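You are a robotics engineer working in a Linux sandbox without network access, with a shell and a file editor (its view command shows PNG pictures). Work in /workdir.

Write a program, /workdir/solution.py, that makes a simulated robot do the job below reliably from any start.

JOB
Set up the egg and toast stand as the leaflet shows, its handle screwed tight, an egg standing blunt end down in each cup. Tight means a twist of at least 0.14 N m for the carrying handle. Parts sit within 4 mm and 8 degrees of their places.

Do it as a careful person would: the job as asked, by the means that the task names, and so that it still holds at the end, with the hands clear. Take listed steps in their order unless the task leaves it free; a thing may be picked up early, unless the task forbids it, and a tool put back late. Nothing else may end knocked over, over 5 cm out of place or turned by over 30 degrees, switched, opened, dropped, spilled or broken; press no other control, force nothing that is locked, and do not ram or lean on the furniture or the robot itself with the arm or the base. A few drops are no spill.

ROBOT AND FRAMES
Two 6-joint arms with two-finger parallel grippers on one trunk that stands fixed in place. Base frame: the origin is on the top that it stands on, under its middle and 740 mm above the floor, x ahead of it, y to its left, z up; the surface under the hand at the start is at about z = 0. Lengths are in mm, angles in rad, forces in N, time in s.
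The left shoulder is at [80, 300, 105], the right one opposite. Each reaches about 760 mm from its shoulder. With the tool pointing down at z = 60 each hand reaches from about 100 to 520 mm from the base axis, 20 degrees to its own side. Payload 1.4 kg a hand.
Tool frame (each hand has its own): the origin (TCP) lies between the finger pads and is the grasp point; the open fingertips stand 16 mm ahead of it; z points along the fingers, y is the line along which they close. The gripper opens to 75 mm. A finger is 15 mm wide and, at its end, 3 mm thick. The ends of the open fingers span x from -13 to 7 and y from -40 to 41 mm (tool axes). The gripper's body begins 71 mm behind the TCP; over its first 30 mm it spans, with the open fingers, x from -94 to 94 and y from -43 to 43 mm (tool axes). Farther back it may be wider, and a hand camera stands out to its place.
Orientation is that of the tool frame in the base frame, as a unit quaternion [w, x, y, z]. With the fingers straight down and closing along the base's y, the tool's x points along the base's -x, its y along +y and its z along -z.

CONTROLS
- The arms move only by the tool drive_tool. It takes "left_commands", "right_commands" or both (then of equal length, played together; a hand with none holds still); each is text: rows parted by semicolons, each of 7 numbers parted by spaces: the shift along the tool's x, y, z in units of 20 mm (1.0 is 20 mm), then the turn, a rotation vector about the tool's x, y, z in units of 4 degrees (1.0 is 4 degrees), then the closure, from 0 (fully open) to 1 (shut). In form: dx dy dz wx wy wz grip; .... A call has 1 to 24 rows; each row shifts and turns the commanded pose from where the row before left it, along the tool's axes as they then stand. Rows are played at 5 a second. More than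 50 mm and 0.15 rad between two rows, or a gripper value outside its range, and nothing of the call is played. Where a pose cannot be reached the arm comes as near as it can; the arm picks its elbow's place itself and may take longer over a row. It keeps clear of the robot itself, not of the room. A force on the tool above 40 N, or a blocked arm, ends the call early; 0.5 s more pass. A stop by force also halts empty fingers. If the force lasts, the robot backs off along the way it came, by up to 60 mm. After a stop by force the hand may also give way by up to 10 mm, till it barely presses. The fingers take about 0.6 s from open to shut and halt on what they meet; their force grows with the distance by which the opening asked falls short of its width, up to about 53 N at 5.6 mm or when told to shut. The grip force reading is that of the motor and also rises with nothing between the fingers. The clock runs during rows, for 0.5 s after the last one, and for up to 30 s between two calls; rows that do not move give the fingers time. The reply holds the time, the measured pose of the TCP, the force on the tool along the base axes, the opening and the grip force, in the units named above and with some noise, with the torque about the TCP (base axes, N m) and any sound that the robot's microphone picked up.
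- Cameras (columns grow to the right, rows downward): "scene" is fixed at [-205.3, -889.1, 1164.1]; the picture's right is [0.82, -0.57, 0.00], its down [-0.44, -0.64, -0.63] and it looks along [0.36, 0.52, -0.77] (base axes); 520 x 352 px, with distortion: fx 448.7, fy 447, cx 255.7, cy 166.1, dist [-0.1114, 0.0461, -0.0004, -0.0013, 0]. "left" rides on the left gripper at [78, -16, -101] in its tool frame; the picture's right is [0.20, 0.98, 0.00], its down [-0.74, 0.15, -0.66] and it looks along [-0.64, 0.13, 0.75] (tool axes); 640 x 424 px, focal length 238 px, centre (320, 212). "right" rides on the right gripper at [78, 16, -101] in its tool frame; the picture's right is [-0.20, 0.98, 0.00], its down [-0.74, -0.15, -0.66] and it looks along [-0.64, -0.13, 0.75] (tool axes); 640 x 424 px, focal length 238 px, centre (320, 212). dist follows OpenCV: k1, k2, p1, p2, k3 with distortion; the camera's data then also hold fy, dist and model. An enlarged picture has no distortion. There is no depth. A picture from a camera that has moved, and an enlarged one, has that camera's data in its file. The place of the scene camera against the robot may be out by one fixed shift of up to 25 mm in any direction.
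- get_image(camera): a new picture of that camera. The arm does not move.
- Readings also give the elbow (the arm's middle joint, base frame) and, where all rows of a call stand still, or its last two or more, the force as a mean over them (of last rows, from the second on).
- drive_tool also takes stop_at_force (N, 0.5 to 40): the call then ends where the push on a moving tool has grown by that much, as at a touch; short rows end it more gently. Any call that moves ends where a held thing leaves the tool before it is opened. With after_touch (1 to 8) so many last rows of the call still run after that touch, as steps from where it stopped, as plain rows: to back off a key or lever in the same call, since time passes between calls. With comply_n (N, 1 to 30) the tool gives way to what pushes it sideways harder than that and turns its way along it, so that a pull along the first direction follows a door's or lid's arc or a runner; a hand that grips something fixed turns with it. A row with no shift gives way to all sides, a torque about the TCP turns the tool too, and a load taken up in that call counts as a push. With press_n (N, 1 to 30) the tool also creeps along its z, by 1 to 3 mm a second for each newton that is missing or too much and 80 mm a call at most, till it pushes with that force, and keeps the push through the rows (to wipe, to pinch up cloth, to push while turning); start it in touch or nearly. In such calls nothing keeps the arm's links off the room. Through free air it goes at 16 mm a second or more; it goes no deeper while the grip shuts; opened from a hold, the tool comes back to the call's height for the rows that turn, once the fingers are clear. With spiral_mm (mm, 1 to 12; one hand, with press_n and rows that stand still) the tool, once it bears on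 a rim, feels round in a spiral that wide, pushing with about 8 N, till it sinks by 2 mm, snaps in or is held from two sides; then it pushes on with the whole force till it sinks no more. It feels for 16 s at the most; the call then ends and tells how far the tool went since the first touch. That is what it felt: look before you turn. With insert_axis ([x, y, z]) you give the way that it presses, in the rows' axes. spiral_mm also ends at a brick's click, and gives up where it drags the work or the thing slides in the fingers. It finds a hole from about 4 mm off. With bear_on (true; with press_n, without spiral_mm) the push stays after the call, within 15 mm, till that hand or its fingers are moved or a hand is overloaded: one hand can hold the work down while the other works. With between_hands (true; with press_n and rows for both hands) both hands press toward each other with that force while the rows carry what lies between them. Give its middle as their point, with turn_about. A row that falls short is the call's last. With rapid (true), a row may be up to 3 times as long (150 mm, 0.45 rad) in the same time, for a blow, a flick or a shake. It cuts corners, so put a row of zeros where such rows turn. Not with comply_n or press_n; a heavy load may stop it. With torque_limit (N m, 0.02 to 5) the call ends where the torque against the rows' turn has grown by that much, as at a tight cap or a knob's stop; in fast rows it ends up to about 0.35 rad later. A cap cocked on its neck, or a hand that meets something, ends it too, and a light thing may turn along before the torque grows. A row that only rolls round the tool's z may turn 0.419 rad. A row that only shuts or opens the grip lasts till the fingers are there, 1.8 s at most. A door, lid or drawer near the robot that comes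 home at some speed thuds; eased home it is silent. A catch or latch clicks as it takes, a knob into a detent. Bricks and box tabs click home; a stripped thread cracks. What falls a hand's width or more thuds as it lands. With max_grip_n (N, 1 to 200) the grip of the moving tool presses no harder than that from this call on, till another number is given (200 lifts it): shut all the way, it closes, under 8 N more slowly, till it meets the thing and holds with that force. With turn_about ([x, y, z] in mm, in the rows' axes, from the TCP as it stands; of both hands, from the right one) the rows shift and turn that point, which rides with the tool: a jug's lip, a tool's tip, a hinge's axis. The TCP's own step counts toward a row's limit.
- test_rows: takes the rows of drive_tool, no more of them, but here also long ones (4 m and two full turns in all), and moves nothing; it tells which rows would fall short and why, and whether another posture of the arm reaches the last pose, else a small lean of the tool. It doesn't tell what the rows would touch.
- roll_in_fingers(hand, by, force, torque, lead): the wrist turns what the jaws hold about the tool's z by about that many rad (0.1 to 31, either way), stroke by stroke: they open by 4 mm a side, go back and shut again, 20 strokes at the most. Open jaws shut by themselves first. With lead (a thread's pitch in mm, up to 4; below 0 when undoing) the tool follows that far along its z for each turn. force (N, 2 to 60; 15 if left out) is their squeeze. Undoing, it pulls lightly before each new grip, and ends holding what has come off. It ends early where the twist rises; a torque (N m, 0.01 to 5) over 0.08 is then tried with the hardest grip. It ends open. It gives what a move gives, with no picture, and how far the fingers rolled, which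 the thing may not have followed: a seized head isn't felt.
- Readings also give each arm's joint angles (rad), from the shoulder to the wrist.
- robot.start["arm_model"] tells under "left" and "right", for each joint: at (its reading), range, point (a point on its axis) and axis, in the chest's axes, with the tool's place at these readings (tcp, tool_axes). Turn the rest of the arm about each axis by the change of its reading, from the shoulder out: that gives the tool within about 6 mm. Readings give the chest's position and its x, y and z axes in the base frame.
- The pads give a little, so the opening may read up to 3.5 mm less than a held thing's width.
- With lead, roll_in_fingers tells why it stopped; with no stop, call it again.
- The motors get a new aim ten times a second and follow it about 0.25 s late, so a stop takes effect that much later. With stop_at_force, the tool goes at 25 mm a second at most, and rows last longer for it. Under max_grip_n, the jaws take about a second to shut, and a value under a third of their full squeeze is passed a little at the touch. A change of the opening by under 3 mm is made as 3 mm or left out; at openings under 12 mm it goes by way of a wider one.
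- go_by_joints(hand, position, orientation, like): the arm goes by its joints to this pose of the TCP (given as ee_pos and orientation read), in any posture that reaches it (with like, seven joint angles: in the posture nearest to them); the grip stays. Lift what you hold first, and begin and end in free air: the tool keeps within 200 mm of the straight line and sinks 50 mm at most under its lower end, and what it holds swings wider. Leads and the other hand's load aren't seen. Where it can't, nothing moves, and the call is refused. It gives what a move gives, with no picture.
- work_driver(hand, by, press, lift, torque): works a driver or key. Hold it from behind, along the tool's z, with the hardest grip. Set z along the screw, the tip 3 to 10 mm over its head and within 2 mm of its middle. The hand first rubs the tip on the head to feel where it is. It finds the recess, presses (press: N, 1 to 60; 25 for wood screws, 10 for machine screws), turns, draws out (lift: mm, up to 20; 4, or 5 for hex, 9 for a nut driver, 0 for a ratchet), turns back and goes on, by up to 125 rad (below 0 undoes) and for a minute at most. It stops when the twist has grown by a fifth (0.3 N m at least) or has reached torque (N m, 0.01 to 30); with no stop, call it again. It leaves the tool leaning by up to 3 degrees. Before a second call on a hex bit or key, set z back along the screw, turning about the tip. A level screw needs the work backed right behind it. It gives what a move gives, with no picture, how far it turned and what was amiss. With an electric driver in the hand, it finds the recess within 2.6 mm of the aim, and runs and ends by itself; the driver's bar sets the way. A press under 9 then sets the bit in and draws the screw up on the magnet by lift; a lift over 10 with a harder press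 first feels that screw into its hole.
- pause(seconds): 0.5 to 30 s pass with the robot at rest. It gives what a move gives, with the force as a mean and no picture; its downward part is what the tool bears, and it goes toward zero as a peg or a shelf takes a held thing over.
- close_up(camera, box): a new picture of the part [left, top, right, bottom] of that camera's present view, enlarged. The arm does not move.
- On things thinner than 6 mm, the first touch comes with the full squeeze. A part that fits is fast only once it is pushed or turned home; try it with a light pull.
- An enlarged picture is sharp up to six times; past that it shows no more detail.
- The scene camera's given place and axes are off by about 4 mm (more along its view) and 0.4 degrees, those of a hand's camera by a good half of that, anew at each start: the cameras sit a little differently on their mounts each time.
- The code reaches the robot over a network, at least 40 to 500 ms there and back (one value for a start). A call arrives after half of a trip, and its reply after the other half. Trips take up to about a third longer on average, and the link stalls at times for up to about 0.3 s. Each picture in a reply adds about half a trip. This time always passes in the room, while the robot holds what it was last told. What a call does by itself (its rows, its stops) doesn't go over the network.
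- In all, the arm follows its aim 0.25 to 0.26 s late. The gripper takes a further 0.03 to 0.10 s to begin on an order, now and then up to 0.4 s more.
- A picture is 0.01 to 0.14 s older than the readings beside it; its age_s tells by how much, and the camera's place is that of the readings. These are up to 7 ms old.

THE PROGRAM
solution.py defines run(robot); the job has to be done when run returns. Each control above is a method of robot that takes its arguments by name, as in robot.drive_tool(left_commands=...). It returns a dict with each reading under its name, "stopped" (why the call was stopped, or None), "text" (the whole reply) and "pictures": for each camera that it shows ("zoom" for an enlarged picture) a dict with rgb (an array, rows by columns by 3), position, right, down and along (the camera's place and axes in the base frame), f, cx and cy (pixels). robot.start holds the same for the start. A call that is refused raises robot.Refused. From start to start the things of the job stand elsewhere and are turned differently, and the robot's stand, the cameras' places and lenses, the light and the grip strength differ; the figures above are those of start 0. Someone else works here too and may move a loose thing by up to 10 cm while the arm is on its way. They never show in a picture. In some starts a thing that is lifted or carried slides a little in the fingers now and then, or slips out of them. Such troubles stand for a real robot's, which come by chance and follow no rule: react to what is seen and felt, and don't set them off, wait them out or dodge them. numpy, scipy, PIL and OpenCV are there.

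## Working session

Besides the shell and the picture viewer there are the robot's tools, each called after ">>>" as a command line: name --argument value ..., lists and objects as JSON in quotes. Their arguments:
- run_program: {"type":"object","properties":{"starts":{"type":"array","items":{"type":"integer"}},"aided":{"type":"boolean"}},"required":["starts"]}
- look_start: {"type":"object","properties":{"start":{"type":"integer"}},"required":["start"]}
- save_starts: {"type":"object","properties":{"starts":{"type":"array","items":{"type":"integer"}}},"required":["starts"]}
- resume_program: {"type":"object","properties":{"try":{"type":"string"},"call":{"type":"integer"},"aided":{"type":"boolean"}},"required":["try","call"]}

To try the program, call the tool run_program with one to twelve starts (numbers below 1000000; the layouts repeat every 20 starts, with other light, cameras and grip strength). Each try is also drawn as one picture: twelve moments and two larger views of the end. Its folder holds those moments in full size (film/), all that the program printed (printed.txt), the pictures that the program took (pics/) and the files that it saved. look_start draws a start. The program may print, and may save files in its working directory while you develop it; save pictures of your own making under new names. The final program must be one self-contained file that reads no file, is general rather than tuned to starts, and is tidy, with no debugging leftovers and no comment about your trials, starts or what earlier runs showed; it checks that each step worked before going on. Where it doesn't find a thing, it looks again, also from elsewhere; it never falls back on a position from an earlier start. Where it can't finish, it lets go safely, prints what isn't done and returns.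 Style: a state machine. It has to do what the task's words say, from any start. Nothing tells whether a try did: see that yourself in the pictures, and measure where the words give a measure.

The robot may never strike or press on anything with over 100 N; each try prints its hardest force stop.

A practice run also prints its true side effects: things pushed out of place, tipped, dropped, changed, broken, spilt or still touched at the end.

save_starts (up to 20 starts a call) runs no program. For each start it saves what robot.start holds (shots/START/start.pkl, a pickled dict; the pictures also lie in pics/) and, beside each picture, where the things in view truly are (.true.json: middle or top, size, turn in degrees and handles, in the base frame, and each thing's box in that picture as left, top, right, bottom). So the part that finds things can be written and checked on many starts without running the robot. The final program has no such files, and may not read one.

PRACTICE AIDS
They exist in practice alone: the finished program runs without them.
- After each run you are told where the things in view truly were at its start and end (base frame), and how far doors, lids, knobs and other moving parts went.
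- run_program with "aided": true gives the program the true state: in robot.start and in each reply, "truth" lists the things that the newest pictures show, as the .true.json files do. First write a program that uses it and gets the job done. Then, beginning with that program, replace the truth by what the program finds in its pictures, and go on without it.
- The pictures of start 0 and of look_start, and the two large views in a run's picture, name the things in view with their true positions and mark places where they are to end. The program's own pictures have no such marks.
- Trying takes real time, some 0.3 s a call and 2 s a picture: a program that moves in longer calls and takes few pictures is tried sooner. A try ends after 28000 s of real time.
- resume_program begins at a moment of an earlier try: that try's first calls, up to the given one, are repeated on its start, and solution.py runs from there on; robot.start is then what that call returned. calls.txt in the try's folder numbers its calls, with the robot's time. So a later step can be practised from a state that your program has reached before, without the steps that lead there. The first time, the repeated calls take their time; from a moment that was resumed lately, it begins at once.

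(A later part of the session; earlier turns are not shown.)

```bash
cd /workdir && cat src/7_eyes.py
```

```text
# ---------------------------------------------------------------- looking

CLEAR_RAY = unit(np.array([0, -0.42, 1]))   # through the middle of what the fingers leave free of a hand's picture
BALL = lathe((-1, 0), (-0.5, 0.87), (0, 1), (0.5, 0.87), (1, 0), count=8)


def square(point, half):
    return point[0] - half, point[0] + half, point[1] - half, point[1] + half


class Eyes:
    """Takes pictures and brings what they show into the world."""

    def __init__(self, robot, world):
        self.robot, self.world, self.calibration = robot, world, world.calibration
        self.first = {camera: self.develop(camera, picture) for camera, picture in robot.start["pictures"].items()}

    def furnish(self, view, postures):
        """Gives a view its true pose and the robot's outline, for the arms' joint angles."""
        view.q, view.arms = postures.get(view.camera), []
        view.pose = self.calibration.camera(view)
        for hand, q in postures.items():
            tool, fingers = self.calibration.tool(hand, q), finger_pieces(self.world.arms[hand].gap)
            links = [ball[:3] + ball[3] * BALL for ball in np.vstack(arm_bulk(hand, q)[:2])]
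            view.arms += [np.vstack(pair) for pair in zip(links, links[1:])]
            if hand == view.camera:
                view.gripper = [apply(inverse(view.pose) @ tool, piece) for piece in fingers + [PALM]]
            else:
                view.arms += [apply(tool, piece) for piece in fingers + GRIPPER_BODY[hand]]
        return view

    def postures(self, **changed):
        return {hand: changed.get(hand, arm.q) for hand, arm in self.world.arms.items()}

    def develop(self, camera, picture):
        view = View(camera, picture)
        if camera in SIDE:
            arm = self.world.arms[camera]
            arm.q = backward(camera, view.reported @ inverse(arm.mount))
        return self.furnish(view, self.postures())

    def imagine(self, camera, **changed):
        """A view without a new picture, to work out what a camera would see."""
        view, postures = copy.copy(self.first[camera]), self.postures(**changed)
        if camera in SIDE:
            view.reported = forward(camera, postures[camera]) @ self.world.arms[camera].mount
        return self.furnish(view, postures)

    def look(self, camera, around=None):
        """A new picture, enlarged round some points if these are given."""
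        if around is not None:
            view = self.imagine(camera)
            uv = np.clip(view.project(around), 0, view.size)
            share = max((np.ptp(uv, axis=0) / view.size).max(), 1 / 6)
            if share < 0.9:
                half = share * view.size / 2
                middle = np.clip((uv.min(0) + uv.max(0)) / 2, half, view.size - half)
                frame = [int(round(value)) for value in (*(middle - half), *(middle + half))]
                return self.develop(camera, self.robot.close_up(camera=camera, box=frame)["pictures"]["zoom"])
        return self.develop(camera, self.robot.get_image(camera=camera)["pictures"][camera])

    def screen(self, view, but=None, more=()):
        view.hide([apply(self.world.pose(part), piece) for part in self.world.parts if part is not but
                   for piece in part.kind.shape.pieces] + list(more))

    def share(self, view, part):
        """How much of a part's outline a view shows."""
        self.screen(view, but=part)
        return Outline(part.kind.shape.above(self.world.sunk(part)), self.world.pose(part), view).share

    def would_show(self, camera, part):
        return self.share(self.imagine(camera), part) > 0.25

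    def sight(self, view, name, close=False, support=0.66):
        """Corrects the calibration by a landmark. Tells whether it is where it should be, or None if out of sight."""
        self.screen(view)
        shape, pose = self.world.shape(name, close), self.world.frame(name)
        outline = Outline(shape, pose, view)
        if len(outline.uv) < 16 or shape is TRAY and outline.share < 0.3:
            return None
        fit = refine(shape, [view], pose, self.calibration.doubt(view, name))
        log("sight", name, view.camera, fit.x[:3], 1000 * fit.x[3:], fit.support, fit.count, fit=(fit, [view]))  # DEV
        if fit.support >= support:
            self.calibration.learn(view, name, fit)
        return fit.support >= support or (None if fit.count < 40 else False)

    def with_edges(self, camera, name, points):
        """Some points, and those of a landmark's edges that a camera sees nearest to them."""
        view, pose = self.imagine(camera), self.world.frame(name)
        self.screen(view)
        outline = Outline(self.world.shape(name, close=True), pose, view)
        nearest = np.argsort(length((outline.uv - view.project(points).mean(0)) / view.size))[:60]
        return np.vstack([points, apply(pose, outline.points[nearest])])

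    def look_at(self, cameras, name, around):
        """Close views of some points on a landmark, each with whether it shows the landmark where it should be."""
        if name not in self.world.landmarks:
            return {self.look(camera, around): None for camera in cameras}
        views = {}
        for camera in cameras:
            view = self.look(camera, self.with_edges(camera, name, around))
            views[view] = self.sight(view, name, close=True, support=0.5 if any(views.values()) else 0.66)
            if not any(views.values()):
                views[view] = self.sight(self.look(camera), name)
        return views

    def orient(self, view):
        return {name: self.sight(view, name) for name in sorted(self.world.landmarks)}

    def find_landmark(self, view, name, area, yaws):
        """Looks for a landmark all over an area."""
        self.screen(view)
        shape, best = self.world.shape(name), (0.6, None, None)
        for _, pose in scan(shape, view, [standing(0, 0, LEVELS[name], yaw) for yaw in yaws], area, 2.5, 700):
            trial = copy.deepcopy(self.calibration)
            trial.put(name, pose)
            doubt = inverse(inverse(trial.doubt(view, name)) + inverse(spread([5, 5, 30], [0.2, 0.2, 0.04])))
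            fit = refine(shape, [view], pose, doubt)
            score = fit.support * min(1.0, 2.5 * Outline(shape, fit.pose, view).share)
            log("  candidate", name, pose[:2, 3], yaw_of(pose) / DEG, fit.support, score)  # DEV
            best = max(best, (score, pose, fit), key=lambda item: item[0])
        _, pose, fit = best
        if fit:
            self.calibration.put(name, pose)
            self.calibration.learn(view, name, fit)
            self.world.landmarks.add(name)
            log("found", name, view.camera, self.calibration.values(name), fit.support, fit=(fit, [view]))  # DEV
        return bool(fit)

    def follow_landmark(self, view, name):
        """Looks for a landmark round the place from which it has been moved."""
        pose = self.world.frame(name)
        return self.find_landmark(view, name, square(pose[:3, 3], 130), yaw_of(pose) + np.arange(-45, 46, 3) * DEG)

    def face_base(self, view):
        """Turns the base's frame round if the salt pot's hole shows on its other side. Tells if the view settles that."""
        hole = holes_alone([SALT_HOLE], ONTO_WOOD)
        self.screen(view)
        here, opposite = (refine(hole, [view], self.world.frame("base") @ turn(Z, yaw), spread(0.5, 0.002), np.zeros(6))
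                          for yaw in (0, math.pi))
        log("face", here.support, here.count, opposite.support, opposite.count)  # DEV
        if min(here.count, opposite.count) < 24 or abs(here.support - opposite.support) < 0.4:
            return False
        if opposite.support > here.support:
            self.calibration.state[self.calibration.slots["base"][2]] += math.pi
        return True

    def is_like(self, kind, fit, view):
        """Whether a fit has the colour of a kind of part."""
        body = kind.shape.pieces[-1]
        colour = view.colour(apply(fit.pose, (body[::5] + body.mean(0)) / 2))
        return not kind.tones or colour is not None and (np.clip(colour, *kind.tones) == colour).all()

    def is_new(self, pose, kind, others=()):
        """Whether a pose is apart from the known parts and from other poses."""
        taken = [apply(self.world.pose(part), part.kind.shape.middle) for part in self.world.parts]
        taken += [apply(other, kind.shape.middle) for other in others]
        return all(length(point - apply(pose, kind.shape.middle)) > (12 if kind.is_flat() else 28) for point in taken)

    def find_standing(self, view, kind, area):
        """Fits of upright parts of a kind in an area, other than those already known, the clearest first."""
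        self.screen(view)
        fits = []
        for _, pose in scan(kind.shape, view, [standing(0, 0, TRAY_FLOOR)], area, tile=90, keep=12):
            ray = pose[:3, 3] - view.pose[:3, 3]
            pose[:3, 3] += ray / ray[2] * (self.world.ground(pose[:3, 3]) - TRAY_FLOOR)
            fit = refine(kind.shape, [view], pose, spread([3, 3, 0.7], 0.01), np.zeros(6))
            if (fit.support >= 0.76 and self.is_like(kind, fit, view) and Outline(kind.shape, fit.pose, view).share > 0.55
                    and self.is_new(fit.pose, kind, [other.pose for other in fits])):
                log("found", kind.name, view.camera, fit.pose[:3, 3], fit.support, fit=(fit, [view]))  # DEV
                fits.append(fit)
        return sorted(fits, key=lambda fit: -fit.support)

    def is_credible(self, kind, fit, views, shares):
        """Whether several views bear out a fit as a part that was not known before, and that could rest where it is."""
        supports = np.sort(fit.supports[shares > 0.3])
        return (len(supports) >= 2 and (supports[0] > 0.42 or supports[-2] > 0.75)
                and sum(self.is_like(kind, fit, view) for view in views) >= (2 if kind.is_flat() else 1)
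                and self.is_new(fit.pose, kind) and self.world.could_rest(kind, fit.pose))

    def find_fallen(self, views, kind, area):
        """The best fit of a part that lies, leans or stands anyhow in an area; or None."""
        shape, guesses, rated = kind.shape, [], [(0.55 if kind.tones else 0.48, None)]
        upright = [standing(0, 0, TRAY_FLOOR, yaw) for yaw in (ANY_SIDE if kind.is_flat() else [0])]
        lookalikes = [apply(self.world.frame(name), rim) for name in ("rack", "tray") for rim in RIMS if kind.is_flat()]
        for view in views:
            self.screen(view, more=lookalikes)
            for attitudes, tile, keep in ((kind.attitudes(), 100, 6), (upright, 14, 2)):
                guesses += [(view, pose) for _, pose in scan(shape, view, attitudes, area, tile=tile, keep=keep)]
        for view, pose in guesses:
            ray = unit(apply(inverse(pose), view.pose[:3, 3]) - shape.middle)
            doubt = spread(3, [0.15, 0.15, 0.3 if kind.is_flat() else 0.01], shift(shape.middle))
            fit = refine(shape, views, pose, doubt + np.pad(15 ** 2 * np.outer(ray, ray), (0, 3)))
            if fit.support > 0.45:
                fit = refine(shape, views, fit.pose, doubt / 2)
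                shares = np.array([Outline(shape, fit.pose, other).share for other in views])
                log("  fallen?", kind.name, apply(fit.pose, shape.middle), tilt_of(fit.pose) / DEG, fit.supports, shares, sum(self.is_like(kind, fit, other) for other in views), self.world.could_rest(kind, fit.pose), fit=(fit, views))  # DEV
                if self.is_credible(kind, fit, views, shares):
                    rated.append((fit.support * min(1.0, 0.4 + shares.max()), fit))
        return max(rated, key=lambda item: item[0])[1]

    def refit(self, part, views, *doubts, support=0.55):
        """Corrects a part's pose within the first doubt, or within a later one if that fits clearly better.

        Tells whether the part is there, or None if it is out of sight.
        """
        pose = self.world.pose(part)
        shape = part.kind.shape.above(self.world.sunk(part))
        for view in views:
            if view.q is None or abs(view.q - self.world.arms[view.camera].q).max() < 0.005:
                view.pose = self.calibration.camera(view)
            self.screen(view, but=part)
        fits = [refine(shape, views, pose, doubt) for doubt in doubts]
        fit = fits[np.argmax([fit.support * min(1, fit.count / (0.7 * fits[0].count + 1)) - 0.07 * i for i, fit in enumerate(fits)])]
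        log("refit", part.kind.name, part.frame, fit.x[:3], 1000 * fit.x[3:], fit.supports, fit.counts.tolist(), "sd", np.sqrt(np.diag(fit.cov))[:3], fit=(fit, views))  # DEV
        if fit.count < 15:
            return None
        if fit.support < support and len(views) > 2:
            clearest = np.argsort(fit.supports * np.minimum(fit.counts, 30))[-2:]
            return self.refit(part, [views[i] for i in clearest], *doubts, support=support + 0.08)
        if fit.support >= support:
            part.pose, part.doubt = part.pose @ twist(fit.x), fit.cov
        return fit.support >= support

    def viewpoints(self, hand, target, distance, side, roll=None, count=1):
        """Joint angles at which a hand's camera sees a target from about this distance and from about this side."""
        ahead = bearing(target - ARM_FOOT[hand])
        azimuths, tilts, rolls, ranges = grid(ahead + np.arange(-90, 91, 15) * DEG, np.arange(5, 86, 10) * DEG,
                                              np.arange(-180, 180, 15) * DEG, [0.8, 1.0, 1.25, 1.55])
        tools = pointing(azimuths, tilts, rolls)
        cameras = tools @ self.world.arms[hand].mount
        rays = cameras[:, :3, :3] @ CLEAR_RAY
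        tools[:, :3, 3] = target - distance * ranges[:, None] * rays - cameras[:, :3, 3]
        q = self.calibration.joints(hand, tools)
        cost = length(rays + unit(side)) + 0.8 * abs(np.log(ranges)) + 0.06 * length(q - self.world.arms[hand].q)
        if roll is not None:
            cost += 0.4 * abs(q[:, 5] - roll)
        order = [i for i in np.argsort(cost) if joint_room(q[i]) > 0.02]
        other = self.world.arms[OTHER[hand]]
        obstacles, found = Obstacles(self.world, hand, other_arm=[other.q, lifted(other.hand, other.q, 70)]), []
        for start in range(0, min(len(order), 1200), 40):
            some = q[order[start:start + 40]]
            found.extend(some[obstacles.clearance(some, FULL_GAP) > 28])
            if len(found) >= count:
                break
        return found[:count]

    def vantages(self, hand, part):
        """Joint angles at which a hand's camera sees a part; first those that add the most to what is known of it."""
        pose, shape, rated = self.world.pose(part), part.kind.shape, []
        for side in ring(1, 0.8, 10):
            for q in self.viewpoints(hand, apply(pose, shape.middle / 2), 230, side, count=2):
                view = self.imagine(hand, **{hand: q})
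                self.screen(view, but=part)
                outline = Outline(shape, pose, view)
                if outline.share > 0.3 and view.shows(pose[None, :3, 3])[0] and unit((view.pose - pose)[:3, 3])[2] > 0.35:
                    cov = inverse(inverse(part.doubt) + outline.slope.T @ outline.slope)
                    rated.append((np.trace(cov[:3, :3]) / outline.share, q))
        return [q for _, q in sorted(rated, key=lambda item: item[0])]
```

```bash
cd /workdir && cat src/5_world.py
```

```text
# ---------------------------------------------------------------- what the robot knows


class Setback(Exception):
    """A step did not turn out as planned."""


class NoWay(Setback):
    """An arm cannot get to a place, and has not set out."""


class Grasps:
    """Poses of the tool in a part's frame that all give the same width between the pads, each with a cost.

    The pads meet one of some points a depth ahead of the TCP, and the tool tilts by some degrees toward an azimuth.
    """

    def __init__(self, width, points, depth, tilts, best_tilt=0, azimuth=0.0, roll=0.0):
        points = np.reshape(points, (-1, 3))
        index, tilt, azimuth = grid(np.arange(len(points)), tilts, np.ravel(azimuth))
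        self.width = width
        self.poses = shift(points[index]) @ pointing(azimuth, tilt * DEG, roll) @ shift(-self.contact(depth, tilt * DEG))
        self.costs = np.minimum(abs(tilt - best_tilt), 60) / 30 + abs(points[index, 0]) / 40

    def contact(self, depth, tilt):
        return depth * Z


class SideGrasps(Grasps):
    """Grasps of a part that lies on its side. The depth tells how far the fingertips reach below its axis."""

    def contact(self, depth, tilt):
        down = np.outer(-np.sign(tilt) * np.cos(tilt), X) + np.outer(abs(np.sin(tilt)), Z)
        return np.outer(2.5 + 5.5 * np.clip(3 * down[:, 0], -1, 1), X) + FINGERTIP * Z - depth * down


def resting(shape, axis, angle):
    """The pose of a shape that is tipped over on a level surface, with its middle over the origin."""
    T = turn(axis, angle * DEG) @ shift(-shape.middle)
    return raised(T, -apply(T, np.vstack(shape.pieces))[:, 2].min())


@dataclass(eq=False)
class Kind:
    """One sort of part and how to handle it."""
    name: str
    shape: Shape
    tones: tuple        # the least and the most of its tones, if it has a colour of its own
    turns: int          # in how many equal turns about its axis it looks the same
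    squeeze: float
    lean: tuple         # how much it may lean and turn where it stands
    falls: tuple        # by how many degrees it tips when it falls; on a bare surface by the first
    grasps: list
    fallen_grasps: list

    def is_flat(self):
        return self.turns == 2

    def symmetries(self):
        return turn(Z, np.arange(self.turns) * 2 * math.pi / self.turns)

    def attitudes(self):
        """The poses in which it may be found after a fall. A flat part may also lie on its edge."""
        tipped = [resting(self.shape, X, fall) for fall in self.falls] + [resting(self.shape, Y, 85)] * self.is_flat()
        yaws = np.arange(0, 360, 8 if self.shape.middle[2] > 40 else 20) * DEG
        return [standing(0, 0, TRAY_RIM, yaw) @ pose for pose in tipped for yaw in yaws]


ROUND, HARD, QUARTER = 24, 200, math.pi / 2
ACROSS = [-120, -105, -90, -75, 75, 90, 105, 120]                   # tilts at which a lying part can be shifted
RIGHTING = [*range(-62, -29, 4), 58, 62, 65, -135, 135, *ACROSS]    # and those at which it can also be turned over
ANY_SIDE = np.arange(6) * math.pi / 6
KINDS = {kind.name: kind for kind in [
    Kind("handle", HANDLE, ((0, 0.25, 0.05), (6, 0.95, 0.65)), ROUND, HARD, (0.01, 0.01, 0.01), (88, 72),
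         [Grasps(27.2, 98 * Z, 5, range(0, 41, 5), 5)],
         [SideGrasps(27.2, 96 * Z, 9, RIGHTING), SideGrasps(9.4, 46 * Z, 7, ACROSS)]),
    Kind("hoop", HOOP, None, 2, HARD, (0.05, 0.005, 0.012), (90, 70, 50, 30, 110, 8),
         [Grasps(4.2, HOOP.path[22:47:3], 8, range(-8, 53, 4)), Grasps(64.2, 45 * Z, 4, range(0, 56, 4), azimuth=QUARTER)],
         [SideGrasps(64.2, 48 * Z, 2, RIGHTING, azimuth=QUARTER),
          SideGrasps(4.2, HOOP.path[34], 2, [-90, 90], azimuth=QUARTER, roll=QUARTER),
          SideGrasps(4.2, box((-30, 30), [0], (20, 45)), 2, ACROSS, azimuth=QUARTER)]),
    Kind("salt pot", SALT, ((0, -0.2, -0.15), (6, 0.22, 0.3)), ROUND, 25, (0.015, 0.015, 0.01), (90,),
         [Grasps(27.4, 45 * Z, 6, range(-10, 41, 10), 10)],
         [SideGrasps(27.4, 40 * Z, 9, RIGHTING), SideGrasps(27.4, 15 * Z, 9, ACROSS),
          SideGrasps(57.4, 29 * Z, 9, [-90, 90], roll=QUARTER)]),
    Kind("cup", CUP, ((0, -1.2, -0.7), (6, -0.12, -0.03)), ROUND, 20, (0.015, 0.015, 0.01), (75, 95, 180, 25),
         [Grasps(44.5, 35 * Z, 6, range(0, 33, 8), 8)],
         [SideGrasps(44.5, 35 * Z, 10, RIGHTING), Grasps(29.4, 8 * Z, 7, range(-225, -89, 15))]),
    Kind("egg", EGG, ((0, 0.1, 0.15), (6, 0.8, 0.65)), ROUND, 11, (0.05, 0.05, 0.01), (95, 60, 25, 130, 165),
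         [Grasps(40.5, 25 * Z, 8, range(0, 25, 8), 8)],
         [SideGrasps(40.5, 24 * Z, 10, RIGHTING)]),
    Kind("spoon", SPOON, ((4.7, -0.15, -0.05), (6, 0.26, 0.38)), 2, HARD, (0.035, 0.035, 0.025), (91, 72, 110, 50),
         [Grasps(4.0, 88 * Z, 5, range(0, 56, 5), 15)],
         [SideGrasps(8.4, 52 * Z, 3.5, RIGHTING, azimuth=ANY_SIDE),
          SideGrasps(8.4, [8 * Z, 30 * Z], 3.5, ACROSS, azimuth=ANY_SIDE)])]}


@dataclass(eq=False)
class Part:
    """A part with its pose in the frame of what holds it: the table, the rack, the base or a hand."""
    kind: Kind
    frame: str
    pose: np.ndarray
    doubt: np.ndarray = field(default_factory=lambda: spread(2, 0.02))
    width: float = None
    fumbled_by: tuple = ()

    def is_fallen(self):
        return self.frame not in SIDE and tilt_of(self.pose) > 0.3

    def is_held_by_bowl(self):
        return self.kind.name == "spoon" and self.width < 6


@dataclass(eq=False)
class Seat:
    """A place for a part on the base, the rack or the table."""
    kind: Kind
    frame: str
    pose: np.ndarray
    entry: float = 0.0  # how far the part sinks from the seat's mouth
    holes: tuple = ()
    part: Part = None
    tries: int = 0
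    put_off: bool = False
    done: bool = False


def leaflet():
    """The seats on the base in the leaflet's order."""
    def sunk(name, holes, yaw=0.0):
        return Seat(KINDS[name], "base", standing(*np.mean(holes, 0)[:2], -HOLE_DEPTH, yaw), HOLE_DEPTH, holes)

    return ([Seat(KINDS["handle"], "base", np.eye(4), STUD_HEIGHT)] + [sunk("hoop", pair, math.pi / 2) for pair in HOOP_HOLES]
            + [sunk("salt pot", [SALT_HOLE])] + [sunk("cup", [hole]) for hole in CUP_HOLES]
            + [Seat(KINDS["egg"], "base", standing(x, y, 12), 14) for x, y, _, _ in CUP_HOLES]
            + [sunk("spoon", [hole]) for hole in SPOON_HOLES])


def rack_sockets():
    def socket(name, pose, depth, radius, legs):
        return Seat(KINDS[name], "rack", pose, depth, [(*apply(pose, [x, 0, depth]), radius) for x in legs])

    return ([socket("hoop", pose, 14, 3.2, (-30, 30)) for pose in RACK_HOOPS]
            + [socket("spoon", pose, 18, 5.1, (0,)) for pose in RACK_SPOONS])


class Arm:
    """An arm as its motors know it: the angles that it was told, those that it reads, and why they differ.

    A joint comes to rest short of its command by a sag and, against its last motion, by a drag. Both are learnt.
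    The shoulder's drag grows as the arm leans out.
    """

    def __init__(self, hand, start):
        self.hand, self.closure = hand, 0.0
        self.read(start)
        self.told = self.q
        self.mount = inverse(forward(hand, self.q)) @ camera_pose(start["pictures"][hand])
        self.lag = np.column_stack([np.zeros(6), [0.005, 0.011, 0.009, 0.009, 0.009, 0.007]])
        self.lag_cov = np.tile(np.diag([0.005, 0.003]) ** 2, (6, 1, 1))

    def read(self, reply):
        w, x, y, z = reply[f"{self.hand}_orientation"]
        self.q = backward(self.hand, twist(np.r_[reply[f"{self.hand}_ee_pos"], Rotation.from_quat([x, y, z, w]).as_rotvec()]))
        self.gap = reply[f"{self.hand}_finger_gap"]
        self.force, self.torque = np.array(reply[f"{self.hand}_force"]), np.array(reply[f"{self.hand}_torque"])

    @staticmethod
    def burden(q):
        return np.array([1, 1 + 0.9 * math.sin(q[1]), 1, 1, 1, 1])

    def commands(self, path):
        """The commands that take the joints along a path, and each joint's last sense of motion, from -1 to 1."""
        sense, commands = np.zeros(6), []
        for before, q in zip([self.q, *path], path):
            sense = np.clip(sense + (q - before) / 0.0015, -1, 1)
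            commands.append(q + self.lag[:, 0] + sense * self.burden(q) * self.lag[:, 1])
        return commands, sense

    def learn_lag(self, sense, travel):
        """Takes in where a move has ended. A joint that has not followed shows only the least that its drag can be."""
        self.lag_cov += np.diag([0.003, 0.001]) ** 2 * min(1.0, 0.03 + abs(travel).max())
        for j in np.flatnonzero(abs(sense) == 1):
            h, cov = np.array([1, sense[j] * self.burden(self.q)[j]]), self.lag_cov[j]
            surprise = np.clip(self.told[j] - self.q[j] - h @ self.lag[j], -0.015, 0.015)
            if sense[j] * surprise > 0 or abs(travel[j]) > 0.002:
                gain = cov @ h / (h @ cov @ h + 0.003 ** 2)
                self.lag[j] += gain * surprise
                self.lag_cov[j] = cov - np.outer(gain, h @ cov)


class World:
    """Where the arms, the landmarks and the parts are believed to be."""

    def __init__(self, start):
        self.calibration = Calibration()
        self.arms = {hand: Arm(hand, start) for hand in SIDE}
        self.landmarks, self.parts, self.seats = set(), [], leaflet()
        self.holders = rack_sockets()   # and the eggs' rings, once these are found
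        self.last_seen, self.failed_grasps, self.surveyed = {}, [], False

    def frame(self, name):
        if name in SIDE:
            return self.calibration.tool(name, self.arms[name].q)
        return self.calibration.landmark(name) if name in LEVELS else np.eye(4)

    def pose(self, part):
        return self.frame(part.frame) @ part.pose

    def attach(self, part, frame):
        part.frame, part.pose = frame, inverse(self.frame(frame)) @ self.pose(part)

    def held(self, hand):
        return next((part for part in self.parts if part.frame == hand), None)

    def missing(self, kind):
        return sum(seat.kind is kind for seat in self.seats) - sum(part.kind is kind for part in self.parts)

    def add(self, kind, pose):
        self.parts.append(Part(kind, "table", pose))
        self.occupy(self.parts[-1])

    def forget(self, part):
        self.last_seen[part.kind.name] = self.pose(part)[:3, 3] * [1, 1, 0]
        self.vacate(part)
        self.parts.remove(part)

    def vacate(self, part):
        for seat in self.seats + self.holders:
            if seat.part is part:
                seat.part, seat.done = None, False

    def occupy(self, part):
        for seat in self.free_seats(part.kind):
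            if length((self.pose(seat) - self.pose(part))[:3, 3]) < 10:
                self.attach(part, seat.frame)
                seat.part = part

    def can_take(self, seat):
        """Whether a seat is there to be filled: an egg's only once its cup stands."""
        return seat.kind.name != "egg" or seat.frame != "base" or self.seats[self.seats.index(seat) - len(CUP_HOLES)].done

    def free_seats(self, kind):
        return [seat for seat in self.seats + self.holders if seat.kind is kind and not seat.part and self.can_take(seat)]

    def shape(self, landmark, close=False):
        """What is to be seen of a landmark; from close by, the rack's free sockets tell more than its rim."""
        holes = [hole for seat in self.seats + self.holders if seat.frame == landmark and not seat.part for hole in seat.holes]
        if landmark == "base":
            return base_shape(holes)
        return holes_alone(holes, BRIGHTER) if close and holes else TRAY

    def bulk(self, ignoring=()):
        """Balls for the parts, the rack's sockets and the eggs' rings."""
        bulk = [placed(self.pose(part), part.kind.shape.bulk) for part in self.parts if part not in ignoring]
        for seat in self.holders if "rack" in self.landmarks else []:
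            bulk += [placed(self.frame(seat.frame), balls([x, y, z - r - 3], r + 4)) for x, y, z, r in seat.holes]
            bulk += [] if seat.holes else [placed(self.pose(seat), balls(ring(16, 3, 10), 3))]
        return np.vstack([POLE] + bulk)

    def leaflet_front(self):
        """The leaflet stands behind the trays and leans away from the robot."""
        return max([self.frame(name)[0, 3] + TRAY_HALF[0] + 5 for name in self.landmarks - {"base"}], default=500.0)

    def left_wall(self):
        """A wall may stand close by the left arm, though not close by the rack."""
        return max([430.0] + [self.frame(name)[1, 3] + TRAY_HALF[1] + 210 for name in self.landmarks])

    def ground(self, points):
        """The height of what lies under points."""
        height = np.zeros(points.shape[:-1])
        for name in self.landmarks:
            half, top = (BASE_HALF, BASE_TOP) if name == "base" else (TRAY_HALF, TRAY_FLOOR)
            over = (abs(apply(inverse(self.frame(name)), points)[..., :2]) < half).all(-1)
            height = np.maximum(height, over * top)
        return height

    def sunk(self, part):
        """How much of a part's lower end is hidden in a socket, a hole or a cup, or is too near its rim to tell from it."""
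        for seat in self.seats[1:] + self.holders:
            if seat.kind is part.kind:
                offset = inverse(self.pose(seat)) @ self.pose(part)
                if length(offset[:2, 3]) < 10 and tilt_of(offset) < 0.3:
                    return seat.entry + 4 - offset[2, 3]
        return -1.0

    def could_rest(self, kind, pose):
        """Whether a part at a pose would be borne up all round its middle."""
        bulk = placed(pose, kind.shape.bulk)
        over = bulk[:, 2] - bulk[:, 3] - self.ground(bulk[:, :3])
        touches = bulk[(over < 9) | (gaps(bulk[:, None], self.bulk()) < 7), :3] - apply(pose, kind.shape.middle)
        return over.min() > -HOLE_DEPTH - 4 and (touches @ ring(1, 0, 12).T).max(0, initial=-FAR).min() > -10

    def hems_in(self, part):
        """Whether a standing part is close by a fallen one."""
        return not part.is_fallen() and any(other.is_fallen() and length((self.pose(other) - self.pose(part))[:2, 3]) < 75
                                            for other in self.parts)

    def free_spots(self, hand, ignoring=()):
        """The two roomiest level places within an arm's easy reach."""
        right, left = self.frame("tray")[1, 3] - TRAY_HALF[1], self.left_wall() - 200
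        spots = box(np.arange(140, self.leaflet_front() - 70, 25), np.arange(right, left, 25), [0])
        spots = spots[abs(length((spots - ARM_FOOT[hand])[:, :2]) - 350) < 90]
        heights = self.ground(spots[:, None] + lathe((0, 30), (0, 60), count=10))
        spots[:, 2] = heights.max(1)
        room = gaps(balls(spots, 0)[:, None], self.bulk(ignoring), 150) - 15 * np.ptp(heights, axis=1) - 4 * spots[:, 2]
        best = spots[room.argmax()]
        return best, spots[np.where(length(spots - best) > 90, room, -np.inf).argmax()]


class Hull:
    """Convex pieces as their face planes, for a cautious measure of distance."""

    def __init__(self, pieces):
        planes = [np.unique(ConvexHull(piece).equations.round(6), axis=0) for piece in pieces]
        self.planes, self.starts = np.vstack(planes), np.cumsum([0] + [len(p) for p in planes[:-1]])

    def distance(self, points):
        return np.maximum.reduceat(points @ self.planes[:, :3].T + self.planes[:, 3], self.starts, axis=-1).min(-1)


FINGER_HULL = Hull(FINGER)
BODY_HULL = {hand: Hull(pieces) for hand, pieces in GRIPPER_BODY.items()}
FAR, TALLEST = 40.0, 115.0


def finger_distance(points, gap):
    """How far points in the tool's frame are from the fingers."""
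    return FINGER_HULL.distance(np.stack([points[..., 0], abs(points[..., 1]) - gap / 2, points[..., 2]], -1))


def gaps(a, b, most=FAR):
    """The least distance between two sets of balls."""
    apart = length(a[..., :, None, :3] - b[..., None, :, :3]) - a[..., :, None, 3] - b[..., None, :, 3]
    return apart.min((-1, -2), initial=most)


class Obstacles:
    """All that one arm must keep clear of; the other arm counts where it is, or else in each of some postures."""

    def __init__(self, world, hand, ignoring=(), other_arm=()):
        self.world, self.hand = world, hand
        postures = other_arm or [world.arms[OTHER[hand]].q]
        self.robot = np.vstack([POLE] + [link for q in postures for link in arm_bulk(OTHER[hand], q)])
        self.bulk = np.vstack([self.robot, world.bulk([world.held(hand), *ignoring])])

    def room_clearance(self, bulk):
        points, radius = bulk[..., :3], bulk[..., 3]
        over = points[..., 2] - (self.world.ground(points) if self.world.surveyed else TALLEST)
        before = 0.87 * (self.world.leaflet_front() + 0.55 * np.minimum(points[..., 2], 260) - points[..., 0])
        return (np.min([over, before, self.world.left_wall() - points[..., 1]], axis=0) - radius).min(-1)

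    def gripper_clearance(self, tools, gap):
        corners = np.vstack(finger_pieces(gap) + GRIPPER_BODY[self.hand])
        may_touch = corners[:, 2] == FINGERTIP
        clear = np.minimum(self.room_clearance(placed(tools, balls(corners, -8.0 * may_touch))), FAR)
        local = apply(inverse(tools), self.bulk[:, :3])
        poses, near = np.nonzero((abs(local - [3, 0, -92]) - self.bulk[:, 3:] < np.array([105, 62, 108]) + FAR).all(-1))
        if len(near):
            points = local[poses, near]
            distance = np.minimum(BODY_HULL[self.hand].distance(points), finger_distance(points, gap))
            np.minimum.at(clear, poses, distance - self.bulk[near, 3])
        return clear

    def blocks(self, lines):
        """Whether anything stands in each of some lines of points."""
        distance, nearest = KDTree(self.bulk[:, :3]).query(lines)
        return (distance - self.bulk[nearest, 3] < 6).any(-1)

    def load_clearance(self, loads):
        clear = self.room_clearance(loads)
        for i, load in enumerate(loads):
            middle = load[:, :3].mean(0)
            reach = (length(load[:, :3] - middle) + load[:, 3]).max() + FAR
            clear[i] = min(clear[i], gaps(load, self.bulk[length(self.bulk[:, :3] - middle) - self.bulk[:, 3] < reach]))
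        return clear

    def clearance(self, q, gap, load=None):
        """For rows of joint angles, how far the arm, its gripper and the balls of a load are from anything else."""
        tools = self.world.calibration.tool(self.hand, q)
        upper, fore, gripper = arm_bulk(self.hand, q)
        measures = [self.gripper_clearance(tools, gap), gaps(fore, self.robot), self.room_clearance(fore),
                    2.5 * gaps(upper, gripper) - 10]
        if load is not None:
            measures.append(self.load_clearance(placed(tools, load)))
        return np.min(measures, axis=0)
```

```bash
cd /workdir && cat src/6_motion.py
```

```text
# ---------------------------------------------------------------- motion

PARKED = np.array([0.0, -0.35, 1.5, 1.4, 0.0, 0.0])
PARKED_HIGH = np.array([0.0, -0.4, 1.0, 1.3, 0.0, 0.0])
DETOURS = [(0, 0), (35, 0), (75, 0), (125, 0), (60, 80), (130, 130), (190, 40)]   # upward, and toward the arm's foot
MARGIN, CRUISE = 18.0, 80.0


def displaced(hand, q, offset):
    """Joint angles that move the TCP by an offset; the tool tilts outward, or else comes nearer, where it must."""
    T = shift(offset) @ forward(hand, q)
    outward = np.array([math.cos(q[0]), math.sin(q[0]), 0])
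    pulls, tilts = grid(np.arange(0, 200, 25), np.arange(0, 0.7, 0.02))
    options = backward(hand, shift(np.outer(-pulls, outward)) @ turned_about(T, T[:3, 3], np.cross(outward, Z), tilts))
    options = options[(joint_room(options) > min(0.02, joint_room(q) - 0.01)) & (abs(options[:, 0] - q[0]) < 0.6)]
    return options[0] if len(options) else q


def lifted(hand, q, rise, pull=0.0):
    return displaced(hand, q, [-pull * math.cos(q[0]), -pull * math.sin(q[0]), rise])


def paced(hand, path, strides):
    """Joint angles along a dense path, about a stride of the tool apart."""
    tools = forward(hand, path)
    steps = untwist(inverse(tools[:-1]) @ tools[1:])
    run = np.r_[0, np.cumsum(np.maximum(length(steps[:, :3]), 320 * length(steps[:, 3:])) / strides + 1e-9)]
    at = np.linspace(0, run[-1], math.ceil(run[-1]) + 1)
    return np.stack([np.interp(at, run, angles) for angles in path.T], 1)


class Router:
    """Finds an arm's way round obstacles, with a margin that may shrink only toward the way's two ends."""

    def __init__(self, obstacles, gap, load):
        self.obstacles, self.hand, self.gap, self.load = obstacles, obstacles.hand, gap, load

    def through(self, *corners):
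        return paced(self.hand, np.vstack([np.linspace(a, b, 16) for a, b in zip(corners, corners[1:])]), 10)

    def clearance(self, path):
        return self.obstacles.clearance(path, self.gap, self.load)

    def best(self, paths):
        """The first of some paths that keeps its margin, or else the least cramped one."""
        rated = []
        for path in paths:
            clear, gained = self.clearance(path), 2.0 * np.arange(len(path)) - 2
            if (clear >= np.minimum(MARGIN, np.minimum(clear[0] + gained, clear[-1] + gained[::-1]))).all():
                return path
            rated.append((np.exp(-clear / 2).sum(), path))
        return min(rated, key=lambda item: item[0])[1]

    def detours(self, q, far):
        """Places over an end of a way; on a far way only those high enough to pass over small things that were moved."""
        places = np.array([lifted(self.hand, q, *detour) for detour in DETOURS])
        under = balls(FINGERTIP * Z, 0) if self.load is None else self.load
        heights = placed(forward(self.hand, places), under)[..., 2].min(1)
        return places[heights >= min(CRUISE, heights.max())] if far else places

    def arch(self, start, goal):
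        far = length((forward(self.hand, start) - forward(self.hand, goal))[:2, 3]) > 60
        outs, ins = self.detours(start, far), self.detours(goal, far)
        return self.best(sorted([self.through(start, a, b, goal) for a in outs for b in ins], key=len))

    def way_out(self, q):
        """The roomiest short path out of a tight place."""
        offsets = np.vstack([ring(20, 40, 8), ring(45, 25, 8), ring(35, 75, 8), [40 * Z, 80 * Z]])
        paths = [np.linspace(q, displaced(self.hand, q, offset), 8) for offset in offsets]
        return min(paths, key=lambda path: np.exp(-self.clearance(path) / 6) @ [0, 1, 1, 1, 1, 1, 1, 4])

    def ways(self, start, goal):
        yield self.arch(start, goal)
        out, back = self.way_out(start), self.way_out(goal)[::-1]
        for head, tail in (([start], back), (out, [goal]), (out, back)):
            yield self.through(*head, *self.arch(head[-1], tail[0]), *tail)

    def route(self, start, goal):
        """The joint angles for each row of a move, which is slower at its ends and in tight places."""
        path = self.best(self.ways(start, goal))
        clear, ramp = self.clearance(path), 10 + 9 * np.arange(len(path) - 1)
        if clear.min() < 6: log("tight route", self.hand, clear[0], clear.min(), clear[-1])  # DEV
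        if clear.min() < min(5, clear[0], max(clear[-1], -3)) - 3:
            raise NoWay(f"the {self.hand} arm has no free way")
        room = 1.3 * ndimage.minimum_filter1d(clear, 3)[1:]
        return paced(self.hand, path, np.clip(np.min([room, ramp, ramp[::-1]], axis=0), 8, 38))[1:]


class Motion:
    """Moves arms and fingers. Poses are true ones, as far as the calibration knows."""

    def __init__(self, robot, world):
        self.robot, self.world, self.calibration = robot, world, world.calibration
        self.bumps = 0

    def take_in(self, reply):
        for hand, arm in self.world.arms.items():
            before = arm.q
            arm.read(reply)
            self.calibration.moved(hand, abs(arm.q - before))

    def relax(self, hand):
        """Tells the arm to be where it is, which also makes its command known again."""
        arm = self.world.arms[hand]
        arm.told = np.clip(arm.q + arm.lag[:, 0], JOINT_MIN, JOINT_MAX)
        T = forward(hand, arm.told)
        x, y, z, w = Rotation.from_matrix(T[:3, :3]).as_quat().tolist()
        try:
            self.take_in(self.robot.go_by_joints(hand=hand, position=T[:3, 3].tolist(), orientation=[w, x, y, z]))
        except self.robot.Refused:
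            log("relax refused")  # DEV
            arm.lag_cov[:, 0, 0] += 0.02 ** 2

    def drive(self, hand, commands, **options):
        """Plays joint commands as rows of the tool."""
        arm, rows = self.world.arms[hand], []
        commands = np.clip(commands, JOINT_MIN + 0.002, JOINT_MAX - 0.002)
        for before, q in zip([arm.told, *commands], commands):
            step = untwist(inverse(forward(hand, before)) @ forward(hand, q))
            count = 1 + int(max(length(step[:3]) / 48, length(step[3:]) / 0.145))
            tools = forward(hand, np.linspace(before, q, count + 1))
            rows.extend(untwist(inverse(tools[:-1]) @ tools[1:]) / np.repeat([20, 4 * DEG], 3))
        arm.told = commands[-1]
        for chunk in np.array_split(rows, math.ceil(len(rows) / 24)):
            text = ";".join(" ".join(f"{value:.5f}" for value in [*row, arm.closure]) for row in chunk)
            reply = self.robot.drive_tool(**{f"{hand}_commands": text}, **options)
            self.take_in(reply)
            if reply["stopped"] or any("out of reach" in key for key in reply):
                self.bumps += "blocked" in str(reply["stopped"])
                self.relax(hand)
                raise Setback(f"the {hand} arm was stopped: {reply['stopped'] or 'out of reach'}")

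    def follow(self, hand, path, free=True):
        """Takes the joints along a path; a move in free air also shows how much they lag."""
        arm = self.world.arms[hand]
        if joint_room(np.asarray(path)).min() < -0.035:
            raise Setback(f"the {hand} arm does not reach")
        before, (commands, sense) = arm.q, arm.commands(path)
        self.drive(hand, commands)
        if free:
            arm.learn_lag(sense, arm.q - before)

    def travel(self, hand, goal, gap=None):
        """Goes round obstacles to a set of joint angles, and brings empty fingers to a gap on the way."""
        arm, part = self.world.arms[hand], self.world.held(hand)
        if joint_room(goal) < -0.03:
            raise Setback(f"the {hand} arm does not reach")
        if gap is not None:
            arm.closure = 1 - gap / FULL_GAP
        elif abs(goal - arm.q).max() < (0.005 if part else 0.04):
            return
        self.make_way(hand, goal)
        load = placed(part.pose, part.kind.shape.bulk) if part else None
        self.follow(hand, Router(Obstacles(self.world, hand), max(arm.gap, gap or 0), load).route(arm.q, goal))

    def parking(self, hand, others):
        """Where an arm can wait while the other one takes up some joint angles."""
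        swept = np.concatenate(arm_bulk(OTHER[hand], others), -2).reshape(-1, 4)
        return PARKED if gaps(swept, np.vstack(arm_bulk(hand, PARKED))) > MARGIN else PARKED_HIGH

    def make_way(self, hand, goal):
        """Raises the other arm if it is parked too near an arm's way."""
        other = self.world.arms[OTHER[hand]]
        way = np.linspace(lifted(hand, self.world.arms[hand].q, 50), lifted(hand, goal, 50), 8)
        if abs(other.q - PARKED).max() < 0.1 and self.parking(other.hand, np.vstack([way, goal])) is PARKED_HIGH:
            self.follow(other.hand, paced(other.hand, np.linspace(other.q, PARKED_HIGH, 16), 25)[1:])

    def line(self, hand, start, poses, stride):
        tools = []
        for a, b in zip([start, *poses], poses):
            step = untwist(inverse(a) @ b)
            count = max(1, math.ceil(max(length(step[:3]), 160 * length(step[3:])) / stride))
            tools.extend(a @ twist(np.outer(np.arange(1, count + 1) / count, step)))
        return self.calibration.joints(hand, np.array(tools))

    def slide(self, hand, *poses, stride=10.0, free=True):
        """Moves the tool along straight lines through poses."""
        self.follow(hand, self.line(hand, self.world.frame(hand), poses, stride), free)

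    def rise(self, hand, height, stride=10.0, free=True):
        goal = self.calibration.tool(hand, lifted(hand, self.world.arms[hand].q, height))
        self.slide(hand, goal, stride=stride, free=free)

    def settle(self, hand, pose, tolerance, free=True):
        for _ in range(3):
            if length(self.world.frame(hand)[:3, 3] - pose[:3, 3]) <= tolerance:
                return
            self.slide(hand, pose, stride=4, free=free)

    def ease(self, hand):
        """Takes the push off whatever the tool touches."""
        arm = self.world.arms[hand]
        self.drive(hand, [arm.q + arm.lag[:, 0]])

    def open(self, hand, gap):
        arm = self.world.arms[hand]
        arm.closure = 1 - min(gap, FULL_GAP) / FULL_GAP
        self.drive(hand, [arm.told] * 2)

    def close(self, hand, squeeze, rows=6):
        arm = self.world.arms[hand]
        arm.closure = 1.0
        self.drive(hand, [arm.q + arm.lag[:, 0]] * rows, max_grip_n=squeeze)

    def visit(self, hand, goals):
        """Goes to the first of some goals to which there is a free way. Tells whether there was one."""
        for goal in goals[:4]:
            try:
                self.travel(hand, goal)
                return True
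            except NoWay:
                continue
        return False

    def is_parked(self, hand):
        return min(abs(self.world.arms[hand].q - q).max() for q in (PARKED, PARKED_HIGH)) < 0.1

    def park(self, hand):
        if not self.is_parked(hand):
            self.travel(hand, self.parking(hand, self.world.arms[OTHER[hand]].q))

    def clear_away(self, hand):
        """Parks an empty hand, if it has a free way."""
        with suppress(NoWay):
            if not self.world.held(hand):
                self.park(hand)
```

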